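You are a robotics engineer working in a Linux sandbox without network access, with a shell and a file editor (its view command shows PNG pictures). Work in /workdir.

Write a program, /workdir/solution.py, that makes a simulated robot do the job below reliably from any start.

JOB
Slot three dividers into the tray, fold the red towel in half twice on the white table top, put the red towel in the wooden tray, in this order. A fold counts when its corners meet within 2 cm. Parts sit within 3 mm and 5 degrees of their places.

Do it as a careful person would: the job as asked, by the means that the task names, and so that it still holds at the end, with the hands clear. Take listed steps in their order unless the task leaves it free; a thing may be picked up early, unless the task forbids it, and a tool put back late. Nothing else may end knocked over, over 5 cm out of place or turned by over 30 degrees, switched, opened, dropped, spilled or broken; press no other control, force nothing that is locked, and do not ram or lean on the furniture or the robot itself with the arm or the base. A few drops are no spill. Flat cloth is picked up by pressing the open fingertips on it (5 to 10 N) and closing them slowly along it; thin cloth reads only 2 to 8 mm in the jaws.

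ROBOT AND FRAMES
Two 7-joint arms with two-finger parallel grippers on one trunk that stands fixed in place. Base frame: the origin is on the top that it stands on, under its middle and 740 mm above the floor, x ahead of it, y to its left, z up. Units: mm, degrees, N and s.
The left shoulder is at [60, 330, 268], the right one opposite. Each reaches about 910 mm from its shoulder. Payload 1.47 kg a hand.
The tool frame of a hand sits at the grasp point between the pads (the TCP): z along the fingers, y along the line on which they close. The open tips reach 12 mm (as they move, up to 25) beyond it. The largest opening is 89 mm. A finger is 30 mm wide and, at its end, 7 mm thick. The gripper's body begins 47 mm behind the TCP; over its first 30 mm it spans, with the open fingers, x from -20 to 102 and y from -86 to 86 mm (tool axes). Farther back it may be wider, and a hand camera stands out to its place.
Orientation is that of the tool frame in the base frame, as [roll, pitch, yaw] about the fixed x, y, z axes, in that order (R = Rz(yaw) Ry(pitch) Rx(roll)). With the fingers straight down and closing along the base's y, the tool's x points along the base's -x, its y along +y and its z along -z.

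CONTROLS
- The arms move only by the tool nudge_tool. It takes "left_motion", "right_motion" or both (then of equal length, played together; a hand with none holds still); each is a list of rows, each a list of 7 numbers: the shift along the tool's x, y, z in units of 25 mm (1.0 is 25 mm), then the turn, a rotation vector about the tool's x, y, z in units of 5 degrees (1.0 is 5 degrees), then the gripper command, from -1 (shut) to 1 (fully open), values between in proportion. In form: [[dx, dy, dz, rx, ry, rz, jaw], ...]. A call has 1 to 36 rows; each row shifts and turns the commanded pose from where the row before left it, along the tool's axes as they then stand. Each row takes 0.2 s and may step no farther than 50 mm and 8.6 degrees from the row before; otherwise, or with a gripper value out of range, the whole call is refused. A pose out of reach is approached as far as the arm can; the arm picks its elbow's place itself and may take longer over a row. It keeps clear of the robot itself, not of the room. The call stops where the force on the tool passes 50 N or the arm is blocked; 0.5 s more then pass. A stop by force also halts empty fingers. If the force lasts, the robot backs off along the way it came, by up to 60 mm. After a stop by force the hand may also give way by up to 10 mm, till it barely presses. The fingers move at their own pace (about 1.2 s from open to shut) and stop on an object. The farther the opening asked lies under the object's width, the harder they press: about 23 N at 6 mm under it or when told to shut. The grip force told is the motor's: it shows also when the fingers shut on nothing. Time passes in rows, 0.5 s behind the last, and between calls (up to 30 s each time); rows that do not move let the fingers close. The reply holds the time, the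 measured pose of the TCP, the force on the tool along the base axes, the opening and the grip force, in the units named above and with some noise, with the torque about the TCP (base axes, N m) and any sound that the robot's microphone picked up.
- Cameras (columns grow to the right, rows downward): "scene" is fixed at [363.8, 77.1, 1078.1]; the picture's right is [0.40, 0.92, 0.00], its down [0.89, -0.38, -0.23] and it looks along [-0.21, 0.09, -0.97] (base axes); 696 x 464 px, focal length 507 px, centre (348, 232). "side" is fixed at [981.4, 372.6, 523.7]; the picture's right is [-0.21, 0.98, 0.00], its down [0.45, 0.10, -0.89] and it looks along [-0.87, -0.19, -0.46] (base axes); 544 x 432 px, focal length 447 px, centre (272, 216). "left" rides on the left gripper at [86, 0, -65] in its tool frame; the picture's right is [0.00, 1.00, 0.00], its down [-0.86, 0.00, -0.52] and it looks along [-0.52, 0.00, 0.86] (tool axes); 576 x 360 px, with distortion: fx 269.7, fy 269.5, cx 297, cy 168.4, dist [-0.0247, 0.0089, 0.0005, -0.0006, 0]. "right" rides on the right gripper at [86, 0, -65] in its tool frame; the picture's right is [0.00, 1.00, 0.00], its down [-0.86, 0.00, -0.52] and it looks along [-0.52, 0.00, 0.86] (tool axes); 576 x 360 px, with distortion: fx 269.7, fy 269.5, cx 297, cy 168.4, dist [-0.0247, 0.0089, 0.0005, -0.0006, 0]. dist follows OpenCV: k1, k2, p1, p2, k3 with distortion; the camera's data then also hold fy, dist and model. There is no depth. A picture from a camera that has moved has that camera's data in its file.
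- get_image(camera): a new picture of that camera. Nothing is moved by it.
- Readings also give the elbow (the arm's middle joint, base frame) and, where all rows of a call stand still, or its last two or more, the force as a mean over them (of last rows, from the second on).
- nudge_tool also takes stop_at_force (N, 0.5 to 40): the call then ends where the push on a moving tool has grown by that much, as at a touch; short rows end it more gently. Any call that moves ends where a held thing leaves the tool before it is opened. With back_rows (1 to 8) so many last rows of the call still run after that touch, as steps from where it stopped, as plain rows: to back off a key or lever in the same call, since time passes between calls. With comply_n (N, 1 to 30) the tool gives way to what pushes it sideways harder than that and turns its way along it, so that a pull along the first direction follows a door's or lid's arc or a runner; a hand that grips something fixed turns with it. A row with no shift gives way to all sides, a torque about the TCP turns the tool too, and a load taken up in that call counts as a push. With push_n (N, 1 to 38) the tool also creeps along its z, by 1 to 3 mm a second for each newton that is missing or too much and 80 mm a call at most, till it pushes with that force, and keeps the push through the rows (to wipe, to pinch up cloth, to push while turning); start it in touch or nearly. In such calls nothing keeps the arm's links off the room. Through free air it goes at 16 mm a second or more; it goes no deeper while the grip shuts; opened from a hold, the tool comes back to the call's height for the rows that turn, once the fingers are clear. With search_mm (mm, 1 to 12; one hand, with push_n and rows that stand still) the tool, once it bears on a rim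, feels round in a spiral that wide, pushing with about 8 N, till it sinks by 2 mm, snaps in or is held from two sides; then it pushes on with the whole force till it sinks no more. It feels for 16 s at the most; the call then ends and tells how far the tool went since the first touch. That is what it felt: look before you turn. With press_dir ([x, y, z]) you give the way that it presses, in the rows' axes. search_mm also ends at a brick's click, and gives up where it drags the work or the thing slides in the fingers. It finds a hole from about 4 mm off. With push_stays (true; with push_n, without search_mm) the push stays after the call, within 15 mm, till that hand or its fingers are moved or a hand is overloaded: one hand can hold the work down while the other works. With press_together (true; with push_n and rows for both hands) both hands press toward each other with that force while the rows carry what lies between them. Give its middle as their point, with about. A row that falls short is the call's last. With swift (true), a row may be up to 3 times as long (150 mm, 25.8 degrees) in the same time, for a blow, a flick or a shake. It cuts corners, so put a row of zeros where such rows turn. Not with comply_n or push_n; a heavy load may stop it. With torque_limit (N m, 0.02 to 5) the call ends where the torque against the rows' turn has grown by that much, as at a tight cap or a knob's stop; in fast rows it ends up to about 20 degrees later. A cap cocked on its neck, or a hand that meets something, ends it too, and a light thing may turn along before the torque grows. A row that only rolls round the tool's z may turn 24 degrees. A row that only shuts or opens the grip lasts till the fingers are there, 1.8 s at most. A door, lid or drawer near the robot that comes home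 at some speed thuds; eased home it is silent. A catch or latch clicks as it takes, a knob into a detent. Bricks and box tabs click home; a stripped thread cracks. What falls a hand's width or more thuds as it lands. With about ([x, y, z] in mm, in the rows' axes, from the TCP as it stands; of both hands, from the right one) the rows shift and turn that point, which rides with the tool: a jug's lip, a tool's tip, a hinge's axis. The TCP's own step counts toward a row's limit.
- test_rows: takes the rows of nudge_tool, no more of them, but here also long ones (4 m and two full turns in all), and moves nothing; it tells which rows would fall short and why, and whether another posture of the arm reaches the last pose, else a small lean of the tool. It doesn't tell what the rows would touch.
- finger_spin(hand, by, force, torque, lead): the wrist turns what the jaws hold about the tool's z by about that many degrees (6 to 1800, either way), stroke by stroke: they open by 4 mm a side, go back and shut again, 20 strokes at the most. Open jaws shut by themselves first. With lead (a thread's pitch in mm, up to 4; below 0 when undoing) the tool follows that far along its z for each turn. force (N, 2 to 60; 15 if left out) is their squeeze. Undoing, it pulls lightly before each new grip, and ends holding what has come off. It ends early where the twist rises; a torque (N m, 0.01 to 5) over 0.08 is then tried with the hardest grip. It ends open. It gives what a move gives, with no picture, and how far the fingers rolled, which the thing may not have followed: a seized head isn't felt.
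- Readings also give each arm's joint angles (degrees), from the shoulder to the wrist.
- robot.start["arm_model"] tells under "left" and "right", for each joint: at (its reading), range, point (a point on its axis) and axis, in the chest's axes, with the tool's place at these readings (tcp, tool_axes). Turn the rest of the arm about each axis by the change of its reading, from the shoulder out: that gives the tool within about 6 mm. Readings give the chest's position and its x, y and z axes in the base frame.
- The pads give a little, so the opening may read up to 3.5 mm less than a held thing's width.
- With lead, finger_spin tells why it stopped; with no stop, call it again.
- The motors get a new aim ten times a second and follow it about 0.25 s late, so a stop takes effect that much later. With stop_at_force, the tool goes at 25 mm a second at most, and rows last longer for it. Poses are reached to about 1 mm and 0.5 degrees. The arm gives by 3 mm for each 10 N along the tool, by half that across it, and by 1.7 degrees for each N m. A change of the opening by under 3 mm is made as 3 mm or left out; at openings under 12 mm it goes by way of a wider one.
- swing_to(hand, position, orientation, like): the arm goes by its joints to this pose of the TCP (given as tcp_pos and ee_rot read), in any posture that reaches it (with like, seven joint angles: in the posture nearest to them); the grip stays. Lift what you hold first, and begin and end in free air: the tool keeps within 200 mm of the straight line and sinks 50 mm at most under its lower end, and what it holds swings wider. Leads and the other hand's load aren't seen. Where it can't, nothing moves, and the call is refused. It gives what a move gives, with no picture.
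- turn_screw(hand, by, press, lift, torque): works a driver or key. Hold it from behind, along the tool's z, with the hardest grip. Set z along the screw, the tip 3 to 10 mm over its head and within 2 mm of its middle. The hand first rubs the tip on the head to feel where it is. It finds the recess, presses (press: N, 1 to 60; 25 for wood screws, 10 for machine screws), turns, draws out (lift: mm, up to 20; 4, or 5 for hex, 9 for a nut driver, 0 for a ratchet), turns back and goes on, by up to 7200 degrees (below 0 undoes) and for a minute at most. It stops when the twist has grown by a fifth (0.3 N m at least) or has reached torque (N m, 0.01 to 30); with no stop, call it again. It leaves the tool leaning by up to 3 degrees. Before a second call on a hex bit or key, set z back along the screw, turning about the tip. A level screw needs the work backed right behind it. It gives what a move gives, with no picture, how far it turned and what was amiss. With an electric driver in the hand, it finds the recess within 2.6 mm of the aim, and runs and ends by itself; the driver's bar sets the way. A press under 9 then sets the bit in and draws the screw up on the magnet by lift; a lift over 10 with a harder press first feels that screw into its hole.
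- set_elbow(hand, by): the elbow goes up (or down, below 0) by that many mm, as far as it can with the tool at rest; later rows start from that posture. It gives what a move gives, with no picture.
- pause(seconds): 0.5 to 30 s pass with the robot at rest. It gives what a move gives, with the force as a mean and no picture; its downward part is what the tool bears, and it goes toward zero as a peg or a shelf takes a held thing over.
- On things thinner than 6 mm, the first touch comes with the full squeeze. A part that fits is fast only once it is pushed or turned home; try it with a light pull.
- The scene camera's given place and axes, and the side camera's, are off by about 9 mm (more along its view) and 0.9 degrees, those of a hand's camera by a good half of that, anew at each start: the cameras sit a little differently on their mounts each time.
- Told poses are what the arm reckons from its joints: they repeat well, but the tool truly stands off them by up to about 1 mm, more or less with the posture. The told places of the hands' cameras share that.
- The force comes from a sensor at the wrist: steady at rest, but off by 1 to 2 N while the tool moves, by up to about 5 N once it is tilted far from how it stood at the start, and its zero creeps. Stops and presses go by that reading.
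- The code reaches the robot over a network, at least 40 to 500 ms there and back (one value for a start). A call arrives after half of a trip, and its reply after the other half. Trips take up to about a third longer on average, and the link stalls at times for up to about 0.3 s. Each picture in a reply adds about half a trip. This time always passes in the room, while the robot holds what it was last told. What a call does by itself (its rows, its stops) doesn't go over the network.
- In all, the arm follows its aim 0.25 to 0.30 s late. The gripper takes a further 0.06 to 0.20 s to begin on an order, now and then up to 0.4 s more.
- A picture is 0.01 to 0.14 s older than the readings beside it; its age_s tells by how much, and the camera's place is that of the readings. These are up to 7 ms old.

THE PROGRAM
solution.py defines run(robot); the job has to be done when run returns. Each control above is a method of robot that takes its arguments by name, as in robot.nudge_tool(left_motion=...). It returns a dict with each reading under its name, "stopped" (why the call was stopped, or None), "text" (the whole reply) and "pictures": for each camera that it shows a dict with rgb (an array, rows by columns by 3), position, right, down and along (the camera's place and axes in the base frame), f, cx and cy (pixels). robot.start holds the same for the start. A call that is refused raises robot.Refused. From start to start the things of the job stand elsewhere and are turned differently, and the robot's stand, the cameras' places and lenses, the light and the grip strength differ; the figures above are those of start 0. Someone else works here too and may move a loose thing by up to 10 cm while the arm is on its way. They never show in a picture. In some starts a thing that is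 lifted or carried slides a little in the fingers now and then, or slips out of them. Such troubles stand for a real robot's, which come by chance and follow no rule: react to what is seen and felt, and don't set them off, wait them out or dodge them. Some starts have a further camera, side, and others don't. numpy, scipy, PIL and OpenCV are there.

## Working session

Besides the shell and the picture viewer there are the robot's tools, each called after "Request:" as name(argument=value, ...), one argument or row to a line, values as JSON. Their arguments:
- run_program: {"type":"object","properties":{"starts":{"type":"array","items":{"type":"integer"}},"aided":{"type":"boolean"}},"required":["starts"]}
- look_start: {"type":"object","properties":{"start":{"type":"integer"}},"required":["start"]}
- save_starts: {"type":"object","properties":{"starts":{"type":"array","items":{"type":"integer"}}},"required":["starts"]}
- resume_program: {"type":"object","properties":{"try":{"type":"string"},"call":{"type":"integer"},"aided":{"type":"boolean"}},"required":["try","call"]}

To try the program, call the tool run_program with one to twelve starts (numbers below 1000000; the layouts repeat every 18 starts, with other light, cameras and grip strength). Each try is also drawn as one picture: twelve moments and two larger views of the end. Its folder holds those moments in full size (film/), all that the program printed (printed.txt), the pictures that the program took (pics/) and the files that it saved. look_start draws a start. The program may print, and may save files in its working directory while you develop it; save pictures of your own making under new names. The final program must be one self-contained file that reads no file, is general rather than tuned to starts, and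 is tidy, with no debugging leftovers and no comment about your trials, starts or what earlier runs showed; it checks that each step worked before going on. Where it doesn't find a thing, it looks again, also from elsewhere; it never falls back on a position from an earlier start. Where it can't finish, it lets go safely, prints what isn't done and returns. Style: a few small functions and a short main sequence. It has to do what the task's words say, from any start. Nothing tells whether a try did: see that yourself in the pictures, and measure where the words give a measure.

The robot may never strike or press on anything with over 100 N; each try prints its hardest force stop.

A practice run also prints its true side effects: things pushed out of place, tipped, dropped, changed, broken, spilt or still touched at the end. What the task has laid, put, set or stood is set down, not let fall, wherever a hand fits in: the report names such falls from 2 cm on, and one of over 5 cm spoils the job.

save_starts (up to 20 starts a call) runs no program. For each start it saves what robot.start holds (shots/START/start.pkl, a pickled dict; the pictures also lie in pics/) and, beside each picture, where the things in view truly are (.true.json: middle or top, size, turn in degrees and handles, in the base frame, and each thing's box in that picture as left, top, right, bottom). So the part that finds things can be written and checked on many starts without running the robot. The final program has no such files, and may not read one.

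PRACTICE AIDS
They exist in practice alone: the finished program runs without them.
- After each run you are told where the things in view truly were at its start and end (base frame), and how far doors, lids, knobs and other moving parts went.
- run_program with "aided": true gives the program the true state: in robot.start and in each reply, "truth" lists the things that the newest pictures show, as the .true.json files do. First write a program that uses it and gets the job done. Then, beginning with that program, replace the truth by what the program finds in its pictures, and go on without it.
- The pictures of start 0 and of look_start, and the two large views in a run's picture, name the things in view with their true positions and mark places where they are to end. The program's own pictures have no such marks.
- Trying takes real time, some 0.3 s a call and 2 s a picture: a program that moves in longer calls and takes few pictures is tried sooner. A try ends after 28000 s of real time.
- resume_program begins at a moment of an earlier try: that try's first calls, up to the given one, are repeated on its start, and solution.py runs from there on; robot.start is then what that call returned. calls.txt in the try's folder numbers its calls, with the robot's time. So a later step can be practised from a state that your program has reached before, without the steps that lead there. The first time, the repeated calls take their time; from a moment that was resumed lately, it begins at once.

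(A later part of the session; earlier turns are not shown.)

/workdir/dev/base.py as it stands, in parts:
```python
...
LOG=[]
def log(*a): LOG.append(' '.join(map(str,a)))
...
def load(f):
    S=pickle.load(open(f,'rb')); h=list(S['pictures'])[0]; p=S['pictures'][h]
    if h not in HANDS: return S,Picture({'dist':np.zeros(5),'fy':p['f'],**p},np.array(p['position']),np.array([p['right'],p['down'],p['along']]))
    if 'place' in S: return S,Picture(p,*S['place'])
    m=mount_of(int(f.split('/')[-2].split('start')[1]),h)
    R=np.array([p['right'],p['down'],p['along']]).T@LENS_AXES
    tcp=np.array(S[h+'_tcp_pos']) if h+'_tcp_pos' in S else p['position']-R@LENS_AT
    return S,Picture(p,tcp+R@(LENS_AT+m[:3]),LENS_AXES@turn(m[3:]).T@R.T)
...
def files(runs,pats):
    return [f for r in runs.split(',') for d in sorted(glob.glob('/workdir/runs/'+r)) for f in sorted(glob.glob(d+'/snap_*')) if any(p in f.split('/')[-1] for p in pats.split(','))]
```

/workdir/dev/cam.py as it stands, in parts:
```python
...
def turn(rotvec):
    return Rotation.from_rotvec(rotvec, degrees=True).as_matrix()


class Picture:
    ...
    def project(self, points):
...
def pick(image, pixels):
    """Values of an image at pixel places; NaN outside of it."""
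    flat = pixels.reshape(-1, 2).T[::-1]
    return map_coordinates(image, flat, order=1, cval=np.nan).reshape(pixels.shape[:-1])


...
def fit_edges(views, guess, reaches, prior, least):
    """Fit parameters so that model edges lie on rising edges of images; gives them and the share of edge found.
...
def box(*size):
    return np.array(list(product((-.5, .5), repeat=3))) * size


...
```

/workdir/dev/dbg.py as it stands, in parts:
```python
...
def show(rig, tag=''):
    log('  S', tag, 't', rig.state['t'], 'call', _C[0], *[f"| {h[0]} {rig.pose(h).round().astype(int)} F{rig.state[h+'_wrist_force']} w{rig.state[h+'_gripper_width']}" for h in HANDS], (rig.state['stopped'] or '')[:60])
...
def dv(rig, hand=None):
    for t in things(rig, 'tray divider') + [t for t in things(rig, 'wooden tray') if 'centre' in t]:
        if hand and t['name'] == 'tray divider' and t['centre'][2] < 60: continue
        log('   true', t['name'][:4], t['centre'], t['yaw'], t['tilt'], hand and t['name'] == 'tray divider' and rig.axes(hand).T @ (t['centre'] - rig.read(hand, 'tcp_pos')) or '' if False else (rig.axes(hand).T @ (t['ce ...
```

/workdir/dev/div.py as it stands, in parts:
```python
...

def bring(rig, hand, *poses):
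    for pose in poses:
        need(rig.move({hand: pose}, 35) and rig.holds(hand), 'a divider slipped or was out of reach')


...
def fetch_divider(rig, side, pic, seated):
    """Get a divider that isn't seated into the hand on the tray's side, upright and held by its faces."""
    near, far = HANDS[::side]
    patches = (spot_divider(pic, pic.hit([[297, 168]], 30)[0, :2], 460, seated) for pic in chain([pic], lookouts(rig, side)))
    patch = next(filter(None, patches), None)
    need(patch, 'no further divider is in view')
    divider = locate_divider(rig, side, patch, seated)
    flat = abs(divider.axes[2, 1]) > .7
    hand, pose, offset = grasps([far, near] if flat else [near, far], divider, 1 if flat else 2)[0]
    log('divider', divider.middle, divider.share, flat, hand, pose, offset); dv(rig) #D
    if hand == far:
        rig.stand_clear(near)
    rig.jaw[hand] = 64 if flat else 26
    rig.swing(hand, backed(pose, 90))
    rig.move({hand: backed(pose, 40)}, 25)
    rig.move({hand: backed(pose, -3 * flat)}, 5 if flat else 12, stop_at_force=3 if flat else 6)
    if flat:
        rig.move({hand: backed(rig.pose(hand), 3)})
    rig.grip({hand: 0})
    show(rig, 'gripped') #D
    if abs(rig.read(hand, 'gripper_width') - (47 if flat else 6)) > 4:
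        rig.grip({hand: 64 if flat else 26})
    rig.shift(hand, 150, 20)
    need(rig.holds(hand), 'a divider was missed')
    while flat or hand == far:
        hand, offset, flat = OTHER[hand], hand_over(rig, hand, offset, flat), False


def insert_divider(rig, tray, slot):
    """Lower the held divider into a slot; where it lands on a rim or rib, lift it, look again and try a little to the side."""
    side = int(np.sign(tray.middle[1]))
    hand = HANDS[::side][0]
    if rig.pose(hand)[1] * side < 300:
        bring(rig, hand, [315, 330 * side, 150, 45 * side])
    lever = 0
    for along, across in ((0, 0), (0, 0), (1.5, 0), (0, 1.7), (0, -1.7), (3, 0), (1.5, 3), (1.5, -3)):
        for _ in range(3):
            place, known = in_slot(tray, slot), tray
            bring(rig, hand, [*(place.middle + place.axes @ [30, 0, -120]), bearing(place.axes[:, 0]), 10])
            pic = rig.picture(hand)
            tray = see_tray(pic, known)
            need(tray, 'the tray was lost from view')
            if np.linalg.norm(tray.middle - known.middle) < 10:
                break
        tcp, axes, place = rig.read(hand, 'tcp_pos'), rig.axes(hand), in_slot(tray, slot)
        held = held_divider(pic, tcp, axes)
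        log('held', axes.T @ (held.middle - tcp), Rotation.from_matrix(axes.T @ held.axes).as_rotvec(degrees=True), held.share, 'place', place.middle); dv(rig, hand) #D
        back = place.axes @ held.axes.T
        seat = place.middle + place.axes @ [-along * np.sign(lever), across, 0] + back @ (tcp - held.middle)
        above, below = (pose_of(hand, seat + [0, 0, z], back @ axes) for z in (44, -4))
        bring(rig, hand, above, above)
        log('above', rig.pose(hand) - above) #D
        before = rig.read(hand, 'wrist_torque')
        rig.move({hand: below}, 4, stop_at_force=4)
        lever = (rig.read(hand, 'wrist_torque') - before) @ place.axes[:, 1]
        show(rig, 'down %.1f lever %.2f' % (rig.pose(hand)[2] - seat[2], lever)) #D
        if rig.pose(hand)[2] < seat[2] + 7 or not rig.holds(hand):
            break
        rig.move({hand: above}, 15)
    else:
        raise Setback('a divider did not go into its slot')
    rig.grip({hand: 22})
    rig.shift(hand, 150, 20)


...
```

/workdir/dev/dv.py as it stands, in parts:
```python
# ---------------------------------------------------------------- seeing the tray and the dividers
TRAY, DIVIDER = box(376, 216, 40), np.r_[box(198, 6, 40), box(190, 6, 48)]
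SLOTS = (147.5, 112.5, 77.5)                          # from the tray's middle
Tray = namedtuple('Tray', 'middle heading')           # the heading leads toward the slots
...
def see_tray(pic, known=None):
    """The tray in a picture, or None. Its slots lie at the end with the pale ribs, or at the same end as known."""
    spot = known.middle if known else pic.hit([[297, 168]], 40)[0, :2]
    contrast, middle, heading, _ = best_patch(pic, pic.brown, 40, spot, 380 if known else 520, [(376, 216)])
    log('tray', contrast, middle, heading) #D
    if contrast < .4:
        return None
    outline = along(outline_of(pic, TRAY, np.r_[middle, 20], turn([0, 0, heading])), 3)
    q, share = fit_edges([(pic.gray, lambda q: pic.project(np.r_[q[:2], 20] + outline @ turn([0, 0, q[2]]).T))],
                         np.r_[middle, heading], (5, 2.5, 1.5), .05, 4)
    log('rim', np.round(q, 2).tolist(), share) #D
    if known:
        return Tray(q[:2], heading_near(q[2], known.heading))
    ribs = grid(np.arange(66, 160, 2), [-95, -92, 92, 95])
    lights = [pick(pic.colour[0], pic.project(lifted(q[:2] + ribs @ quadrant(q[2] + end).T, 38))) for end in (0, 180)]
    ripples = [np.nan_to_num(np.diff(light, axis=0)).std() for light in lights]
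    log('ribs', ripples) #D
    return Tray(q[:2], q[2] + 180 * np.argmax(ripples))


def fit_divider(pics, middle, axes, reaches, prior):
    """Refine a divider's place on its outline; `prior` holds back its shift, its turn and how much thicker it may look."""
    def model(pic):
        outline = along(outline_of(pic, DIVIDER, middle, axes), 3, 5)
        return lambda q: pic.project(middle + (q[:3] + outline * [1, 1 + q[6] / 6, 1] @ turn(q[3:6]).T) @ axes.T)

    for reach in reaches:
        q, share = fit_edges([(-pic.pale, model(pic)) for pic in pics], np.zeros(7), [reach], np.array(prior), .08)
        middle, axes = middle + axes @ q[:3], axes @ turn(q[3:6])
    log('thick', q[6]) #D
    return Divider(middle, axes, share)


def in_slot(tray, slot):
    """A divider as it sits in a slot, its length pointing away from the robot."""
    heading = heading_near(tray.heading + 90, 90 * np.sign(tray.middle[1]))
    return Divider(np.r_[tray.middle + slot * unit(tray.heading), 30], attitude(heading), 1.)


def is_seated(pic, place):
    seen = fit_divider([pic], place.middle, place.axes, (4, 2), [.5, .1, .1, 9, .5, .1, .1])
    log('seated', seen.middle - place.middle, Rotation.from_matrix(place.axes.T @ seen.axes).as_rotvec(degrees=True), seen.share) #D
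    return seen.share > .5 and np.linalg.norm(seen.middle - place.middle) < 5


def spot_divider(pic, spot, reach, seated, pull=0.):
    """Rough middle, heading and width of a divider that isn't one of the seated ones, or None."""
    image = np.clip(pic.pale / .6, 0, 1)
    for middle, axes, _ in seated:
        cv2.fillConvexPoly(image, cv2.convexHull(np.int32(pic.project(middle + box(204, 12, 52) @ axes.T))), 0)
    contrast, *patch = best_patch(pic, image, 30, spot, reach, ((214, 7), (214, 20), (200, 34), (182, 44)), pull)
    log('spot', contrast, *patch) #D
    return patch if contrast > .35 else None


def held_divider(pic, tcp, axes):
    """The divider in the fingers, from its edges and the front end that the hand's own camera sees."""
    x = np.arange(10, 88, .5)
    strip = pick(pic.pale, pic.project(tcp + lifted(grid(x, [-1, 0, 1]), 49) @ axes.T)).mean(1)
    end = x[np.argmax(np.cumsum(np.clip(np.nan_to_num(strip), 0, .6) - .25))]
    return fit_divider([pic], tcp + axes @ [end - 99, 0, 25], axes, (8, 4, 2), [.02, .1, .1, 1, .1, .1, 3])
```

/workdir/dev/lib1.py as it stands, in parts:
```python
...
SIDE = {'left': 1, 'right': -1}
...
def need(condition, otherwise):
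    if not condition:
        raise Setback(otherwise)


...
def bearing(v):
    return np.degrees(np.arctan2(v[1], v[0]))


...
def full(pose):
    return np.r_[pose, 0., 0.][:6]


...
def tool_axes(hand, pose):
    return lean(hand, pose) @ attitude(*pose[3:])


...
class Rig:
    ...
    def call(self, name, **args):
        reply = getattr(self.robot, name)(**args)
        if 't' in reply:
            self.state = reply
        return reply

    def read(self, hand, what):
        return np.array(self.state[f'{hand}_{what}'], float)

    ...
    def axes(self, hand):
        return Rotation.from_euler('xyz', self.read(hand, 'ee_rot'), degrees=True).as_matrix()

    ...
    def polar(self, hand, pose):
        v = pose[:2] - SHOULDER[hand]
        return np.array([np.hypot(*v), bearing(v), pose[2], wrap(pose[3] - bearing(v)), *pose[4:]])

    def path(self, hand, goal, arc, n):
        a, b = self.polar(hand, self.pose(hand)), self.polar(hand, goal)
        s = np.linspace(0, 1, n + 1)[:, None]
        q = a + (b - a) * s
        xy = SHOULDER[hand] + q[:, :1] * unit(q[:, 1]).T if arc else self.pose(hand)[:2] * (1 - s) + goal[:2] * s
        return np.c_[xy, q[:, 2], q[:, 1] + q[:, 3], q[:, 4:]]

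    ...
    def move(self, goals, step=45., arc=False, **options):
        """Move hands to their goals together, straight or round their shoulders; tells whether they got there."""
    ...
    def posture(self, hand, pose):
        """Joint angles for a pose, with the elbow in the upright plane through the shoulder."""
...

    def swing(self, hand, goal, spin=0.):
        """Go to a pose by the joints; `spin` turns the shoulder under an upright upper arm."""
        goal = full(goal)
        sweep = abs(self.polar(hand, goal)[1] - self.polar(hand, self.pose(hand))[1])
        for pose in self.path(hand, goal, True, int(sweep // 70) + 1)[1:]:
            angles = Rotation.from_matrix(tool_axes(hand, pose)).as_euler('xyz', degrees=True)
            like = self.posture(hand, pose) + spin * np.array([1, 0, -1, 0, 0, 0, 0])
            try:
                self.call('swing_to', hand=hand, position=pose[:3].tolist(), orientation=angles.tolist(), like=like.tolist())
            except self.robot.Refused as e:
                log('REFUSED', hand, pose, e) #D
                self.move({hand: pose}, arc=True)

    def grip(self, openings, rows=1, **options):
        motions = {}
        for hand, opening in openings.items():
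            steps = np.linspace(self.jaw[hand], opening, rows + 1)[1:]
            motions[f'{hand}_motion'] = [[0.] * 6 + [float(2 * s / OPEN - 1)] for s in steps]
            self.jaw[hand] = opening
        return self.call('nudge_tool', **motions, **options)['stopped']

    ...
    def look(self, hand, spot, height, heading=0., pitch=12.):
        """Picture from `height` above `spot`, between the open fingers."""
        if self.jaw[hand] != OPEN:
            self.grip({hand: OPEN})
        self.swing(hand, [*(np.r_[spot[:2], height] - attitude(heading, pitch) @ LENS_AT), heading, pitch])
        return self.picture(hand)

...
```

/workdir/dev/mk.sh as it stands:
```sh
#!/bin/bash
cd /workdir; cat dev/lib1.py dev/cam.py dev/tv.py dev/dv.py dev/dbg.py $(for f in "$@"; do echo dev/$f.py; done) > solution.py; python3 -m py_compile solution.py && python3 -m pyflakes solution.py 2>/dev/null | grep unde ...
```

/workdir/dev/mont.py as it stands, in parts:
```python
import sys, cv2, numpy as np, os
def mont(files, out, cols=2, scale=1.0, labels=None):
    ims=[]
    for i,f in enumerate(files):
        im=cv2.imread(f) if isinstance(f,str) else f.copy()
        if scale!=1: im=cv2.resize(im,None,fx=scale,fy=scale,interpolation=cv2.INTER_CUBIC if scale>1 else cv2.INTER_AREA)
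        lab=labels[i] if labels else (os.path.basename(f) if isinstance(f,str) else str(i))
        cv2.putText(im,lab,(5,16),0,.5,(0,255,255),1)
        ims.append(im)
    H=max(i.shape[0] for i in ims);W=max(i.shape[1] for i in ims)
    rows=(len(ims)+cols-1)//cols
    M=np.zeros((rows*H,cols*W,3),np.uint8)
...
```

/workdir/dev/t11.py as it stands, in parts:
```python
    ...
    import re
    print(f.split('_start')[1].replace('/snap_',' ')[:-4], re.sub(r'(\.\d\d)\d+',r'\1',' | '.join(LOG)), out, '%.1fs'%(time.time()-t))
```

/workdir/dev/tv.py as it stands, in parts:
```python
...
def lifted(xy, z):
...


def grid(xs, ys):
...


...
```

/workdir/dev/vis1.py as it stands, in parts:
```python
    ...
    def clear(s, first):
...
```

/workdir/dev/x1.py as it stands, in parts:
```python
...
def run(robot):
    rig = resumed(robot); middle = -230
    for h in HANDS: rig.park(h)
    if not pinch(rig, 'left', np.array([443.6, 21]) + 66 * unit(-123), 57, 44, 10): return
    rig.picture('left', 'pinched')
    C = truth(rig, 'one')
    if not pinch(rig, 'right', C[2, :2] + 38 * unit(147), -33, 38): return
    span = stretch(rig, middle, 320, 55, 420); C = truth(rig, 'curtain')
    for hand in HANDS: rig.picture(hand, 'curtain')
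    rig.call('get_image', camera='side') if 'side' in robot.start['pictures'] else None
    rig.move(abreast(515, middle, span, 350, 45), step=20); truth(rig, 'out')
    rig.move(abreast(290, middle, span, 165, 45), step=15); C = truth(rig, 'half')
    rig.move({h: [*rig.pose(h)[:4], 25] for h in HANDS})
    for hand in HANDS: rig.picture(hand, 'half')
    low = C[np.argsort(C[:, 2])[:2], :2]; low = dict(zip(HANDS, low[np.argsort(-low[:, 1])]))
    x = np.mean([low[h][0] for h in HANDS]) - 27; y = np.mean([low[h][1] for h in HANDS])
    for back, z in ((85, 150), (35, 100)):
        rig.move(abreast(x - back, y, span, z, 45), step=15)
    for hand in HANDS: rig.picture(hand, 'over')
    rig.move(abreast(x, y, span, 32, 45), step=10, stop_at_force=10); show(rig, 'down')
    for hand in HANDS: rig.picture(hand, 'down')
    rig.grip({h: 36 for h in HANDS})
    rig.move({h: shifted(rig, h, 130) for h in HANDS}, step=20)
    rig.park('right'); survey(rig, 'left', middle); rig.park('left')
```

View /workdir/view/a.png

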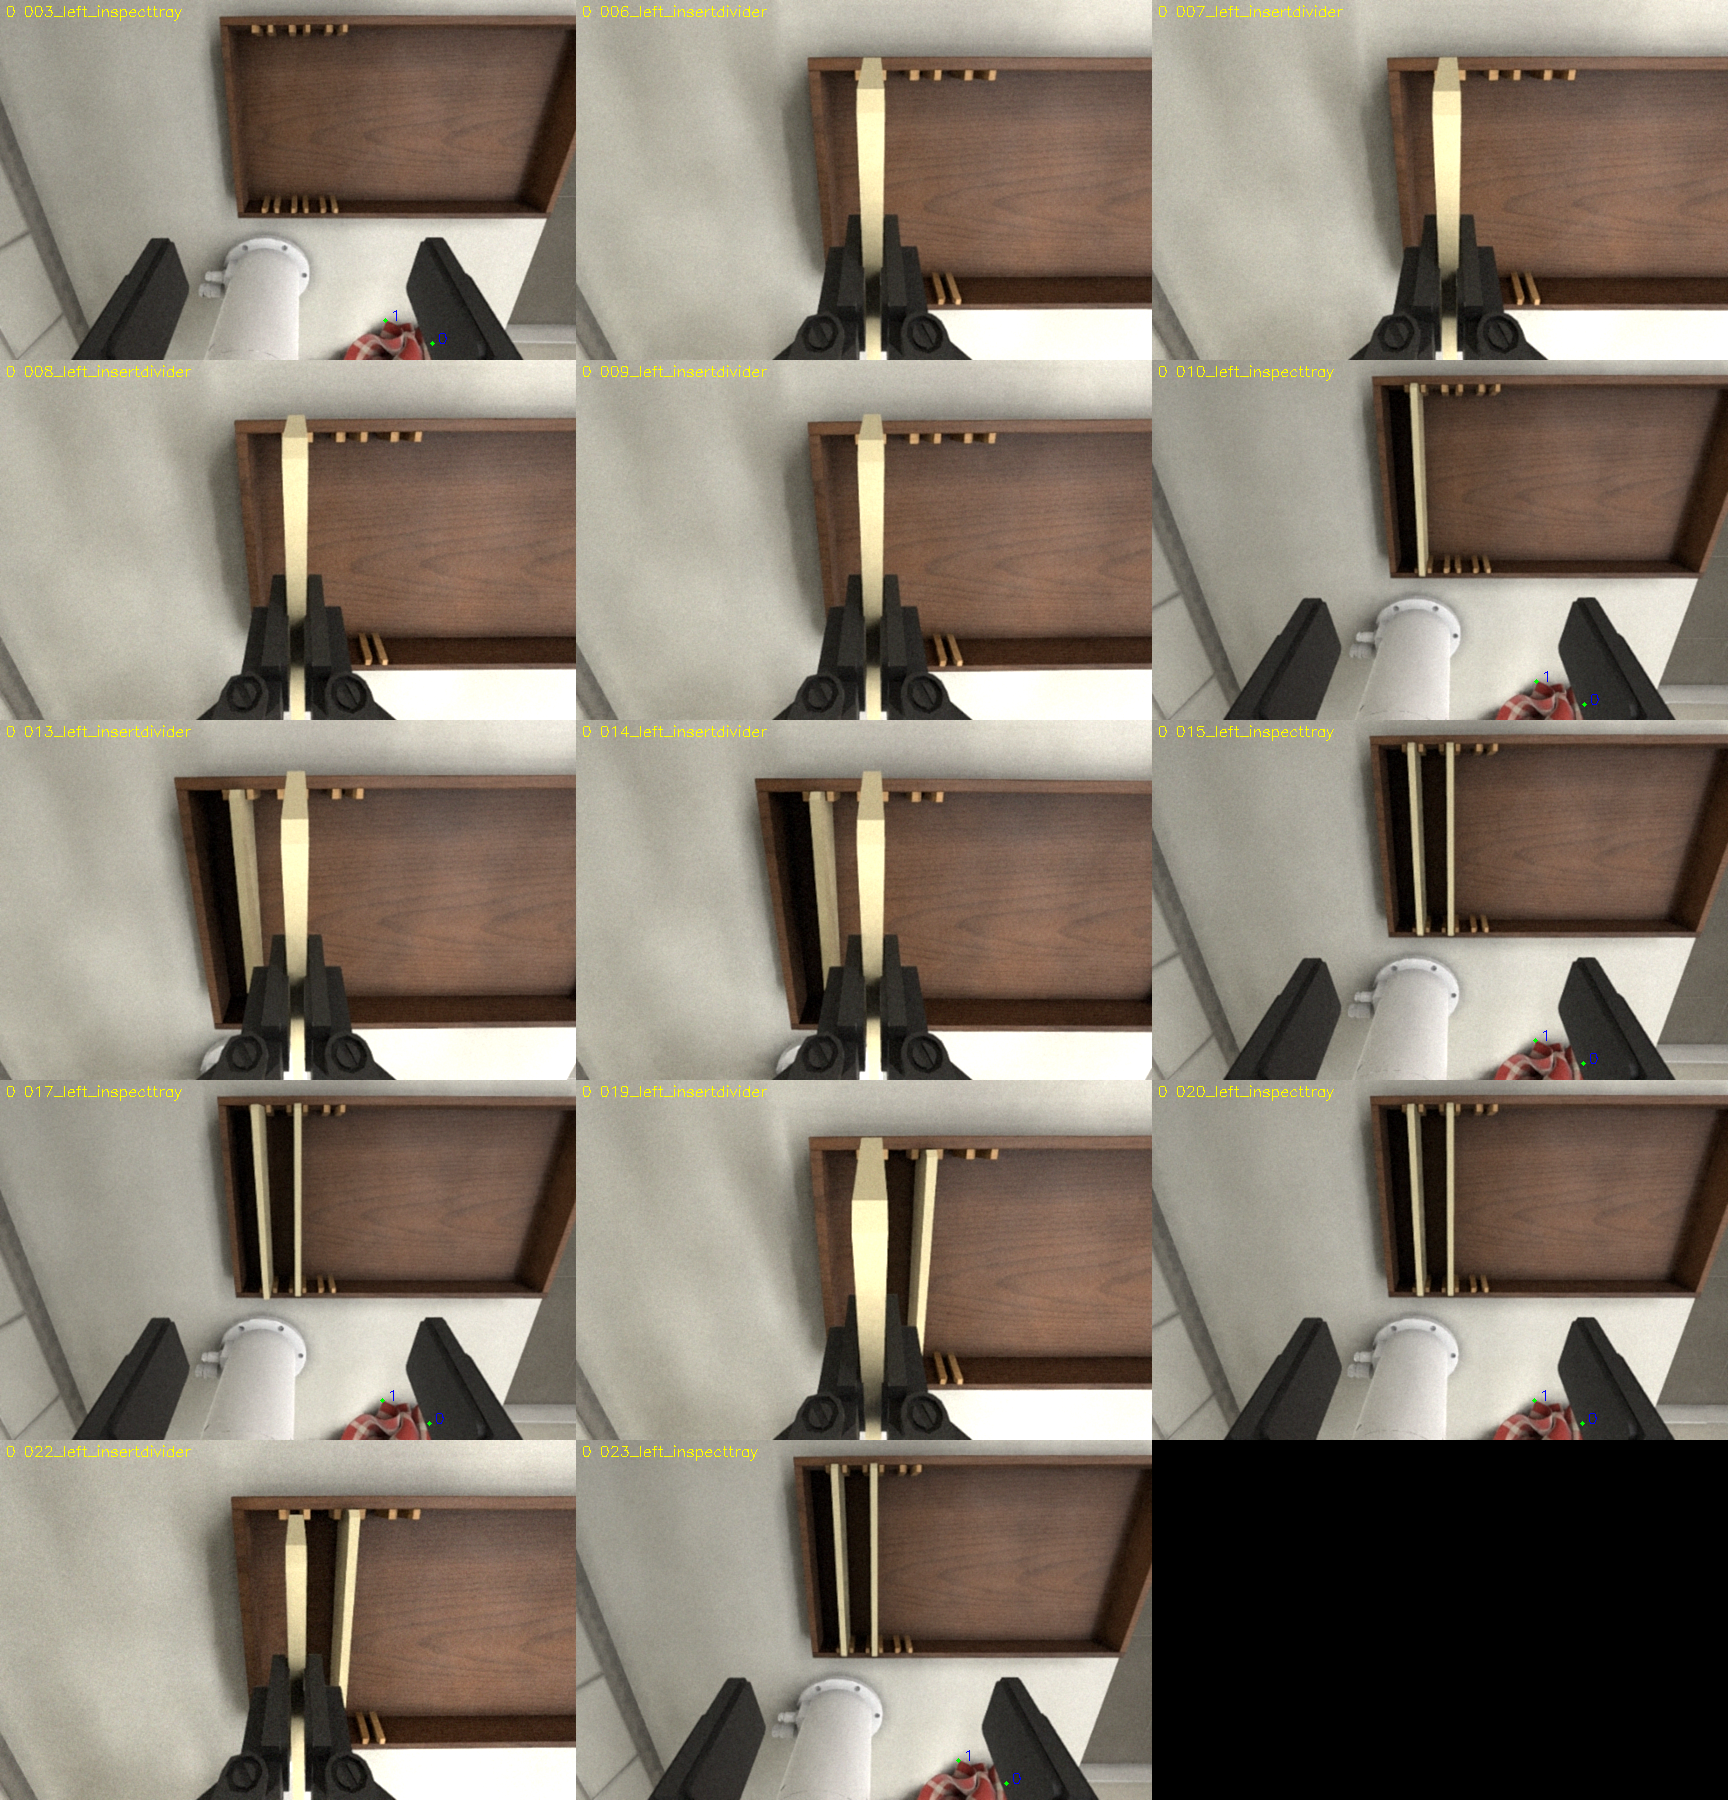

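```bash
cd /workdir; cat > dev/t14.py <<'E'
exec(open('/workdir/dev/base.py').read())
def heldv(pic,tcp,axes,img,prior):
    class P: pass
    q=P(); q.pale=img; q.project=pic.project; q.position=pic.position; q.axes=pic.axes
    x = np.arange(10, 88, .5)
    strip = pick(pic.pale, pic.project(tcp + lifted(grid(x, [-1, 0, 1]), 49) @ axes.T)).mean(1)
    end = x[np.argmax(np.cumsum(np.clip(np.nan_to_num(strip), 0, .6) - .25))]
    return fit_divider([q], tcp + axes @ [end - 99, 0, 25], axes, (8, 4, 2), prior)
R=[]
for f in files(sys.argv[1],'insertdivider'):
    S,pic=load(f); h=list(S['pictures'])[0]; tcp=np.array(S[h+'_tcp_pos']); axes=Rotation.from_euler('xyz',S[h+'_ee_rot'],degrees=True).as_matrix()
    t=[t for t in S['truth'] if t['name']=='tray divider' and t['centre'][2]>80]
    if not t: continue
    t=t[0]; c=axes.T@(t['centre']-tcp); tilt=np.degrees(np.arcsin((t['foot_top_z'][1]-t['foot_top_z'][0]-47.3)/190)) -np.degrees(np.arcsin(axes[2,0]))
    L,Rd,Y=pic.colour; g=pic.gray/np.percentile(pic.gray,90); row=[]
    for img,pr in ((pic.pale,3),(pic.pale,.3),(pic.pale+2*g,3),(pic.pale*.5+2*np.sqrt(g)*2,3),(np.minimum(pic.pale,.7)+g*2,30)):
        D=heldv(pic,tcp,axes,img,[.02,.1,.1,1,.1,.1,pr]); e=axes.T@(D.middle-tcp)-c
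        row.append(np.r_[e[0],e[2],Rotation.from_matrix(axes.T@D.axes).as_rotvec(degrees=True)[1]-tilt])
    R.append(row); print(f.split('_start')[1][:11],c,round(tilt,1),*row)
print(np.mean(R,0),np.std(R,0),sep='\n')
E
python3 dev/t14.py '054_*'
```

```text
0/snap_006_ [-29.4   0.6  23. ] 0.6 [ 0.   0.3 -1.4] [-0.3  2.  -1.2] [ 0.5 -0.8 -0.9] [ 1.  -3.7 -1.2] [ 0.4 -0.6 -0.8]
0/snap_007_ [-29.4  -0.3  22.5] 1.4 [ 1.8 -6.  -2.7] [ 1.5 -4.7 -2.1] [ 1.2 -3.5 -1.8] [ 1.1 -3.3 -1.6] [ 0.5 -0.  -1.2]
0/snap_008_ [-28.8   0.2  26.7] -1.0 [-0.5  4.6  0.8] [-1.4 10.1  2. ] [ 0.4 -1.2 -0.4] [ 0.7 -2.7 -0.6] [ 0.4 -0.8 -0.3]
0/snap_009_ [-28.7   0.1  27.1] -0.1 [-0.3  3.9  1.5] [-0.8  7.3  2. ] [ 0.5 -0.6 -0.4] [ 0.7 -2.1 -0.6] [ 0.5 -0.7 -0.4]
0/snap_013_ [-29.    0.2  32.2] 6.6 [-0.3  7.5  0.3] [-0.2  7.1  0.8] [ 1.2 -2.7 -1.3] [ 1.6 -5.8 -2.1] [ 0.8 -0.3 -0.7]
0/snap_014_ [-29.    0.5  32.5] 6.3 [0.6 2.5 1.3] [0.7 2.  1. ] [ 1.  -3.1 -1. ] [ 1.3 -5.3 -1.9] [ 0.7 -0.6 -0.5]
0/snap_019_ [-28.2  -0.1  15.1] 5.6 [ 0.5 -0.7 -1.9] [ 0.3  0.7 -0.9] [0.2 2.3 0.2] [0.1 3.2 0.7] [ 0.5  0.6 -0.3]
0/snap_022_ [-39.6   0.   40.6] 0.1 [0.3 4.1 0.4] [-0.5  7.6  1.4] [ 2.5 -5.9 -1.6] [  3.5 -10.1  -1.9] [ 1.7 -2.3 -0.7]
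14/snap_007 [-29.3  -0.8  24. ] 2.0 [ 0.2 -3.6 -0.9] [ 0.4 -4.9 -0.9] [-0.4 -0.1 -0.9] [ 0.  -2.8 -1.5] [-0.6  1.1 -0.7]
14/snap_008 [-30.5  -0.7  25. ] 1.5 [0.  2.8 0.6] [-0.   3.4  0.7] [0.5 0.4 0. ] [ 1.4 -4.5 -0.8] [0.5 0.8 0.1]
14/snap_014 [-42.   -0.2  42.2] 0.3 [-1.5  5.1  0.1] [ 0.1 -2.2 -1. ] [-0.7  2.9  0.6] [ 0.2 -0.5  0. ] [-0.1  0.3  0.1]
14/snap_015 [-42.6  -1.   42.1] 0.7 [-0.3  4.4  0.9] [ 0.7 -0.3  0.3] [0.3 2.2 0.5] [ 0.9 -0.1  0.3] [0.3 2.1 0.5]
14/snap_018 [-29.6  -0.3  22.3] 0.3 [ 0.4 -6.1 -1.3] [ 1.  -9.3 -1.8] [ 0.4 -5.5 -1.3] [ 0.7 -6.9 -1.6] [-0.6  0.  -0.5]
14/snap_019 [-29.9  -0.2  22.3] 0.3 [-0.7  1.7 -0.1] [-0.6  1.1 -0.2] [ 0.3 -3.4 -0.9] [ 1.1 -7.5 -1.6] [-0.3  0.5 -0.3]
14/snap_025 [-30.   -0.2  23.7] 0.4 [-0.  -0.4 -0.4] [ 0.4 -2.5 -0.8] [ 0.4 -2.1 -1.1] [ 0.7 -3.6 -1.4] [-0.   0.3 -0.7]
14/snap_047 [-30.9  -1.4  22.6] 0.5 [ 0.2  1.  -0.9] [ 0.5 -0.6 -1.1] [ 0.7 -1.  -1.1] [ 1.9 -7.3 -2.1] [ 0.5  0.1 -1. ]
[[ 0.   1.3 -0.2]
 [ 0.1  1.1 -0.1]
 [ 0.6 -1.4 -0.7]
 [ 1.1 -3.9 -1.1]
 [ 0.3  0.  -0.5]]
[[0.7 3.8 1.2]
 [0.7 5.1 1.3]
 [0.7 2.5 0.7]
 [0.8 3.2 0.8]
 [0.5 0.9 0.4]]
```

```bash
cd /workdir; python3 - <<'E'
s=open('dev/dv.py').read()
s=s.replace("def fit_divider(pics, middle, axes, reaches, prior):","def fit_divider(pics, middle, axes, reaches, prior, shine=0.):")
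s=s.replace('''how much thicker it may look."""
''','''how much thicker it may look.

    `shine` lets brightness count beside colour, for a dark background.
    """
''')
s=s.replace('''    for reach in reaches:
        q, share = fit_edges([(-pic.pale, model(pic)) for pic in pics], np.zeros(7), [reach], np.array(prior), .08)''','''    images = [-np.minimum(pic.pale, 1 if not shine else .7) - shine * pic.gray / np.percentile(pic.gray, 90) for pic in pics]
    for reach in reaches:
        q, share = fit_edges(list(zip(images, map(model, pics))), np.zeros(7), [reach], np.array(prior), .08)''').replace("    log('thick', q[6]) #D\n","")
s=s.replace("[.02, .1, .1, 1, .1, .1, 3])","[.02, .1, .1, 1, .1, .1, 30], 2)")
i,j=s.index('def is_seated'),s.index('def spot_divider')
s=s[:i]+'''def is_seated(pic, place):
    """Whether a divider's top edge shows all along a slot, and no farther."""
    x = np.arange(-120, 121.)
    top = pick(pic.pale, pic.project(place.middle + lifted(grid(x, np.arange(-3, 4)), -24) @ place.axes.T)).max(1) > .55
    log('seated', top[np.abs(x) < 92].mean(), x[top].min(initial=0), x[top].max(initial=0)) #D
    return top[np.abs(x) < 92].mean() > .9 and top[np.abs(x) > 102].sum() < 3


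'''+s[j:]
s=s.replace("TRAY, DIVIDER = box(376, 216, 40)","TRAY, DIVIDER = box(374, 215, 40)")
open('dev/dv.py','w').write(s)
s=open('dev/lib1.py').read()
i,j=s.index('    def swing('),s.index('    def grip(')
s=s[:i]+'''    def swing(self, hand, goal, spin=0.):
        """Go to a pose by the joints, or straight in from the free middle; `spin` turns the shoulder under an upright upper arm."""
        def reached(pose):
            angles = Rotation.from_matrix(tool_axes(hand, pose)).as_euler('xyz', degrees=True)
            like = self.posture(hand, pose) + spin * np.array([1, 0, -1, 0, 0, 0, 0])
            try:
                return self.call('swing_to', hand=hand, position=pose[:3].tolist(), orientation=angles.tolist(), like=like.tolist())
            except self.robot.Refused as e:
                log('REFUSED', hand, pose, e) #D
                return None

        goal = full(goal)
        sweep = abs(self.polar(hand, goal)[1] - self.polar(hand, self.pose(hand))[1])
        if not all(map(reached, self.path(hand, goal, True, int(sweep // 70) + 1)[1:])):
            if goal[1] * SIDE[hand] < 0:
                reached(np.r_[270, .35 * goal[1], max(goal[2], 170), goal[3:]])
            self.move({hand: goal}, arc=goal[1] * SIDE[hand] > 0)

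'''+s[j:]
open('dev/lib1.py','w').write(s)
s=open('dev/div.py').read()
s=s.replace('''def bring(rig, hand, *poses):
    for pose in poses:
        need(rig.move({hand: pose}, 35) and''','''def bring(rig, hand, *poses, arc=False):
    for pose in poses:
        need(rig.move({hand: pose}, 35, arc) and''')
s=s.replace('''    if rig.pose(hand)[1] * side < 300:
        bring(rig, hand, [315, 330 * side, 150, 45 * side])''','''    if rig.pose(hand)[1] * side < 200:
        bring(rig, hand, [320, 230 * side, 150, 20 * side])''')
s=s.replace("place.axes @ [30, 0, -120]), bearing(place.axes[:, 0]), 10])","place.axes @ [26, 0, -120]), bearing(place.axes[:, 0]), 10], arc=True)")
s=s.replace("stop_at_force=4)\n        lever","stop_at_force=10)\n        lever").replace("seat[2] + 7","seat[2] + 8")
s=s.replace("    rig.grip({hand: 0})\n    show(rig, 'gripped')","    rig.grip({hand: 0})\n    show(rig, 'gripped')")
open('dev/div.py','w').write(s)
E
cat > dev/t15.py <<'E'
exec(open('/workdir/dev/base.py').read())
for f in files(sys.argv[1],'inspect'):
    S,pic=load(f); T=[t for t in S['truth'] if t['name']=='wooden tray' and 'centre' in t][0]; LOG.clear()
    tr=see_tray(pic,Tray(np.array(T['centre'][:2]),180*(T['centre'][1]>0))); LOG.clear()
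    r=[bool(is_seated(pic,in_slot(tr,s))) for s in SLOTS]
    import re
    print(f.split('_start')[1][:11],tr.middle-T['centre'][:2],r,re.sub(r'(\.\d\d)\d+',r'\1',' '.join(LOG)).replace('seated','|'),[t['centre'] for t in S['truth'] if t['name']=='tray divider' and abs(t['centre'][1])>400])
E
python3 dev/t15.py '054_*'; dev/mk.sh div x15
```

```text
0/snap_003_ [0.3 0.8] [False, False, False] | 0.0 0.0 0.0 | 0.0 0.0 0.0 | 0.0 0.0 0.0 []
0/snap_010_ [0.9 0. ] [True, False, False] | 0.96 -91.0 97.0 | 0.0 0.0 0.0 | 0.0 0.0 0.0 [[77.0, 551.0, 30.0]]
0/snap_015_ [0.2 0.6] [True, False, False] | 0.91 -91.0 94.0 | 0.86 -93.0 95.0 | 0.0 0.0 0.0 [[112.0, 552.0, 30.0], [77.0, 552.0, 30.0]]
0/snap_017_ [0.5 0.4] [True, False, False] | 0.91 -96.0 96.0 | 0.86 -93.0 95.0 | 0.0 0.0 0.0 [[112.0, 552.0, 30.0], [77.0, 551.0, 42.0]]
0/snap_020_ [1.  0.6] [True, False, False] | 0.91 -93.0 92.0 | 0.80 -87.0 96.0 | 0.0 0.0 0.0 [[113.0, 552.0, 30.0], [78.0, 552.0, 30.0]]
0/snap_023_ [0.1 1. ] [True, False, False] | 0.93 -92.0 97.0 | 0.81 -92.0 97.0 | 0.0 0.0 0.0 [[113.0, 552.0, 30.0], [78.0, 552.0, 30.0]]
14/snap_004 [-0.7 -0.3] [False, False, False] | 0.0 0.0 0.0 | 0.0 0.0 0.0 | 0.0 0.0 0.0 []
14/snap_009 [-0.7  0.5] [False, False, False] | 0.39 -48.0 96.0 | 0.0 0.0 0.0 | 0.0 0.0 0.0 [[324.0, -551.0, 30.0]]
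14/snap_012 [8.  0.4] [False, False, False] | 0.0 0.0 0.0 | 0.0 0.0 0.0 | 0.0 0.0 0.0 [[324.0, -551.0, 30.0]]
14/snap_016 [-0.6 -0.1] [False, False, False] | 0.50 -85.0 96.0 | 0.0 0.0 0.0 | 0.0 0.0 0.0 [[325.0, -552.0, 30.0]]
14/snap_020 [-0.5 -0.5] [False, False, False] | 0.65 -89.0 91.0 | 0.0 0.0 0.0 | 0.0 0.0 0.0 [[324.0, -552.0, 30.0]]
14/snap_023 [ 8.2 -0.1] [False, False, False] | 0.0 0.0 0.0 | 0.0 0.0 0.0 | 0.0 0.0 0.0 [[324.0, -552.0, 30.0]]
14/snap_026 [ 7.9 -0.5] [False, False, False] | 0.0 0.0 0.0 | 0.0 0.0 0.0 | 0.0 0.0 0.0 [[323.0, -552.0, 30.0]]
14/snap_029 [-1.  -0.3] [False, False, False] | 0.55 -89.0 95.0 | 0.0 0.0 0.0 | 0.0 0.0 0.0 [[323.0, -552.0, 30.0]]
14/snap_032 [-1.1 -0.3] [False, False, False] | 0.42 -81.0 91.0 | 0.0 0.0 0.0 | 0.0 0.0 0.0 [[323.0, -552.0, 30.0]]
14/snap_035 [-1.  -0.2] [False, False, False] | 0.43 -88.0 96.0 | 0.0 0.0 0.0 | 0.0 0.0 0.0 [[323.0, -552.0, 30.0]]
14/snap_038 [8.1 0.1] [False, False, False] | 0.0 0.0 0.0 | 0.0 0.0 0.0 | 0.0 0.0 0.0 [[323.0, -552.0, 30.0]]
14/snap_040 [-0.  0.] [False, False, False] | 0.68 -92.0 91.0 | 0.0 0.0 0.0 | 0.0 0.0 0.0 [[346.0, -548.0, 30.0]]
14/snap_043 [ 0.3 -0.1] [False, False, False] | 0.60 -78.0 95.0 | 0.0 0.0 0.0 | 0.0 0.0 0.0 [[346.0, -548.0, 30.0]]
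14/snap_045 [ 0.3 -0.3] [False, False, False] | 0.70 -92.0 87.0 | 0.0 0.0 0.0 | 0.0 0.0 0.0 [[346.0, -548.0, 30.0]]
```

```bash
cd /workdir; cat > dev/t16.py <<'E'
exec(open('/workdir/dev/base.py').read())
ims=[]
for f in files('054_start14','009_,012_'):
    S,pic=load(f); ims+= [pic.data['rgb'][:,:,::-1]]+[cv2.cvtColor(np.clip(I,0,255).astype(np.uint8),cv2.COLOR_GRAY2BGR) for I in (40+150*pic.pale,255*pic.brown)]
    print(pic.data['rgb'][100,300:350:2].tolist())
mont(ims,'view/a.png',3,1,['']*6)
E
python3 dev/t16.py
```

```text
[[80, 60, 46], [80, 59, 45], [83, 62, 47], [84, 63, 48], [85, 63, 47], [88, 64, 49], [88, 66, 50], [89, 67, 52], [88, 67, 51], [89, 67, 52], [91, 69, 53], [90, 68, 53], [89, 68, 53], [90, 68, 52], [91, 69, 54], [90, 68, 54], [90, 69, 54], [90, 68, 53], [89, 69, 54], [87, 67, 53], [88, 67, 54], [89, 68, 54], [89, 69, 55], [90, 69, 55], [87, 67, 53]]
[[90, 67, 51], [90, 68, 51], [90, 67, 51], [91, 68, 52], [90, 67, 51], [91, 68, 52], [92, 69, 53], [93, 71, 54], [90, 68, 53], [89, 68, 53], [91, 70, 54], [91, 69, 54], [89, 68, 54], [85, 65, 51], [85, 65, 52], [88, 68, 54], [88, 68, 52], [88, 67, 53], [86, 65, 52], [85, 65, 52], [87, 66, 53], [89, 68, 55], [92, 71, 56], [92, 72, 57], [93, 72, 58]]
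```

View /workdir/view/a.png

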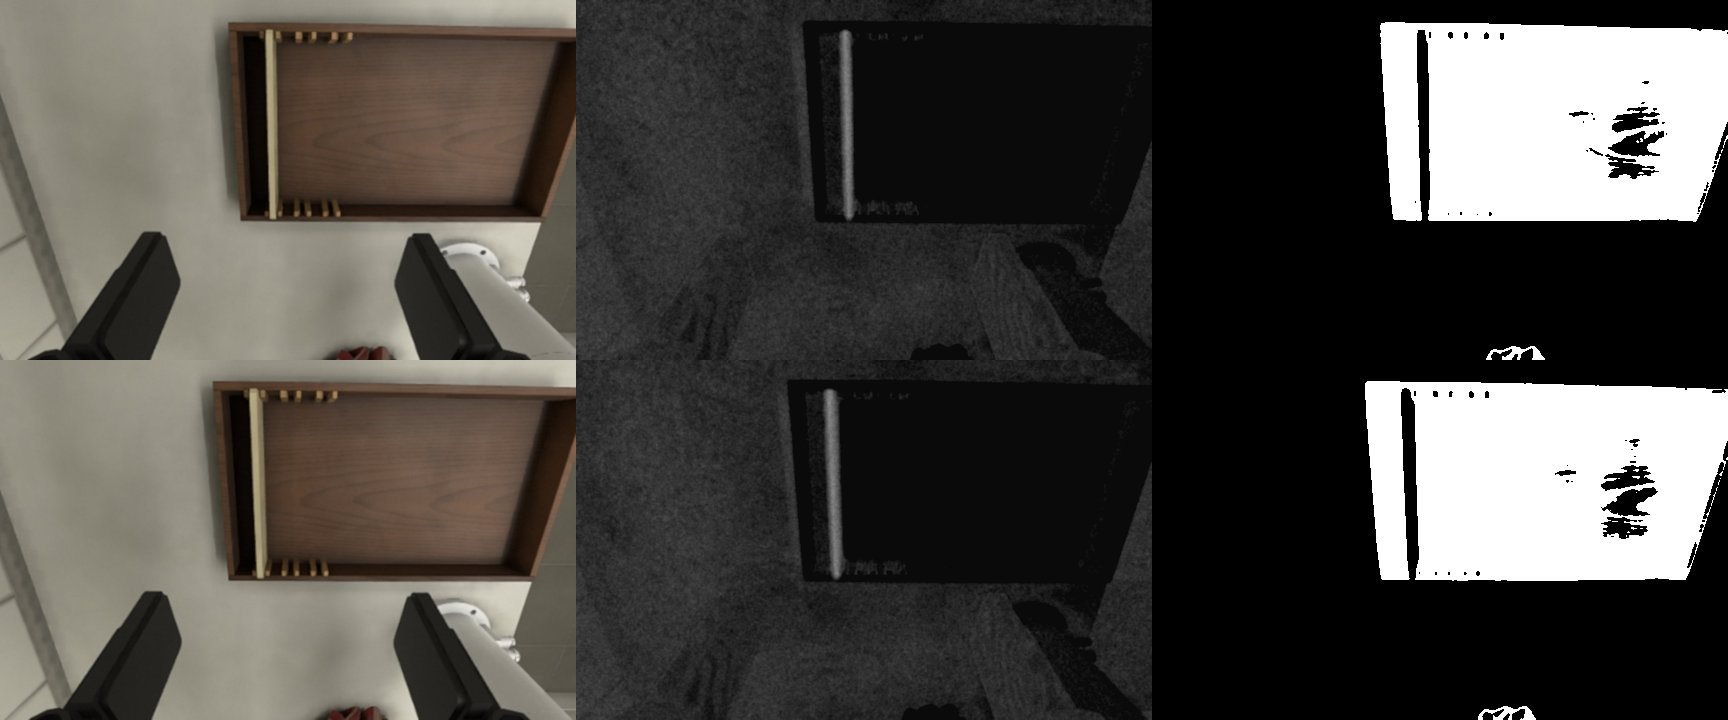

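```bash
cd /workdir; python3 - <<'E'
s=open('dev/dv.py').read()
i,j=s.index("    q, share = fit_edges([(pic.gray, lambda"),s.index("    log('rim'")
s=s[:i]+'''
    def model(q):
        return pic.project(np.r_[q[:2], 20] + outline @ turn([0, 0, q[2]]).T)

    q, _ = fit_edges([(-cv2.blur(pic.brown, (3, 3)), model)], np.r_[middle, heading], (14, 5), .05, .1)
    q, share = fit_edges([(pic.gray, model)], q, (3, 1.5), .05, 4)
'''+s[j:]
s=s.replace("x = np.arange(-120, 121.)","x = np.arange(-106, 107.)").replace(".max(1) > .55",".max(1) > .2").replace("top[np.abs(x) > 102].sum() < 3","top[np.abs(x) > 101].sum() < 3")
open('dev/dv.py','w').write(s)
E
python3 dev/t15.py '054_*' | cut -c1-100; dev/mk.sh div x15
```

```text
0/snap_003_ [0.3 0.8] [False, False, False] | 0.0 0.0 0.0 | 0.0 0.0 0.0 | 0.0 0.0 0.0 []
0/snap_010_ [0.9 0. ] [True, False, False] | 1.0 -95.0 99.0 | 0.0 0.0 0.0 | 0.0 0.0 0.0 [[77.0, 551.
0/snap_015_ [0.2 0.6] [True, True, False] | 1.0 -94.0 98.0 | 1.0 -96.0 98.0 | 0.0 0.0 0.0 [[112.0, 5
0/snap_017_ [0.5 0.4] [True, True, False] | 1.0 -100.0 98.0 | 1.0 -95.0 99.0 | 0.0 0.0 0.0 [[112.0, 
0/snap_020_ [1.  0.6] [True, True, False] | 1.0 -96.0 97.0 | 1.0 -96.0 98.0 | 0.0 0.0 0.0 [[113.0, 5
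0/snap_023_ [0.1 1. ] [True, True, False] | 1.0 -95.0 98.0 | 1.0 -95.0 98.0 | 0.0 0.0 96.0 [[113.0, 
14/snap_004 [-0.7 -0.3] [False, False, False] | 0.0 0.0 0.0 | 0.0 0.0 0.0 | 0.0 0.0 0.0 []
14/snap_009 [-0.7  0.5] [True, False, False] | 1.0 -94.0 98.0 | 0.0 0.0 0.0 | 0.0 0.0 0.0 [[324.0, -
14/snap_012 [-0.8  0.4] [True, False, False] | 1.0 -94.0 98.0 | 0.0 0.0 0.0 | 0.0 0.0 0.0 [[324.0, -
14/snap_016 [-0.6 -0.1] [True, False, False] | 1.0 -94.0 98.0 | 0.0 0.0 0.0 | 0.0 0.0 0.0 [[325.0, -
14/snap_020 [-0.5 -0.5] [True, False, False] | 1.0 -94.0 99.0 | 0.0 0.0 0.0 | 0.0 0.0 0.0 [[324.0, -
14/snap_023 [-0.9 -0.1] [True, False, False] | 1.0 -93.0 98.0 | 0.0 0.0 0.0 | 0.0 0.0 0.0 [[324.0, -
14/snap_026 [-0.9 -0.5] [True, False, False] | 1.0 -95.0 98.0 | 0.0 0.0 0.0 | 0.0 0.0 0.0 [[323.0, -
14/snap_029 [-1.  -0.3] [True, False, False] | 1.0 -94.0 98.0 | 0.0 0.0 0.0 | 0.0 0.0 0.0 [[323.0, -
14/snap_032 [-1.1 -0.3] [True, False, False] | 1.0 -94.0 98.0 | 0.0 0.0 0.0 | 0.0 0.0 0.0 [[323.0, -
14/snap_035 [-1.  -0.2] [True, False, False] | 1.0 -95.0 98.0 | 0.0 0.0 0.0 | 0.0 0.0 0.0 [[323.0, -
14/snap_038 [-0.9  0.1] [True, False, False] | 1.0 -94.0 98.0 | 0.0 0.0 0.0 | 0.0 0.0 0.0 [[323.0, -
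14/snap_040 [-0.  0.] [True, False, False] | 1.0 -96.0 97.0 | 0.0 0.0 0.0 | 0.0 0.0 0.0 [[346.0, -54
14/snap_043 [ 0.3 -0.1] [True, False, False] | 1.0 -96.0 97.0 | 0.0 0.0 0.0 | 0.0 0.0 0.0 [[346.0, -
14/snap_045 [ 0.3 -0.3] [True, False, False] | 1.0 -97.0 97.0 | 0.0 0.0 0.0 | 0.0 0.0 0.0 [[346.0, -
```

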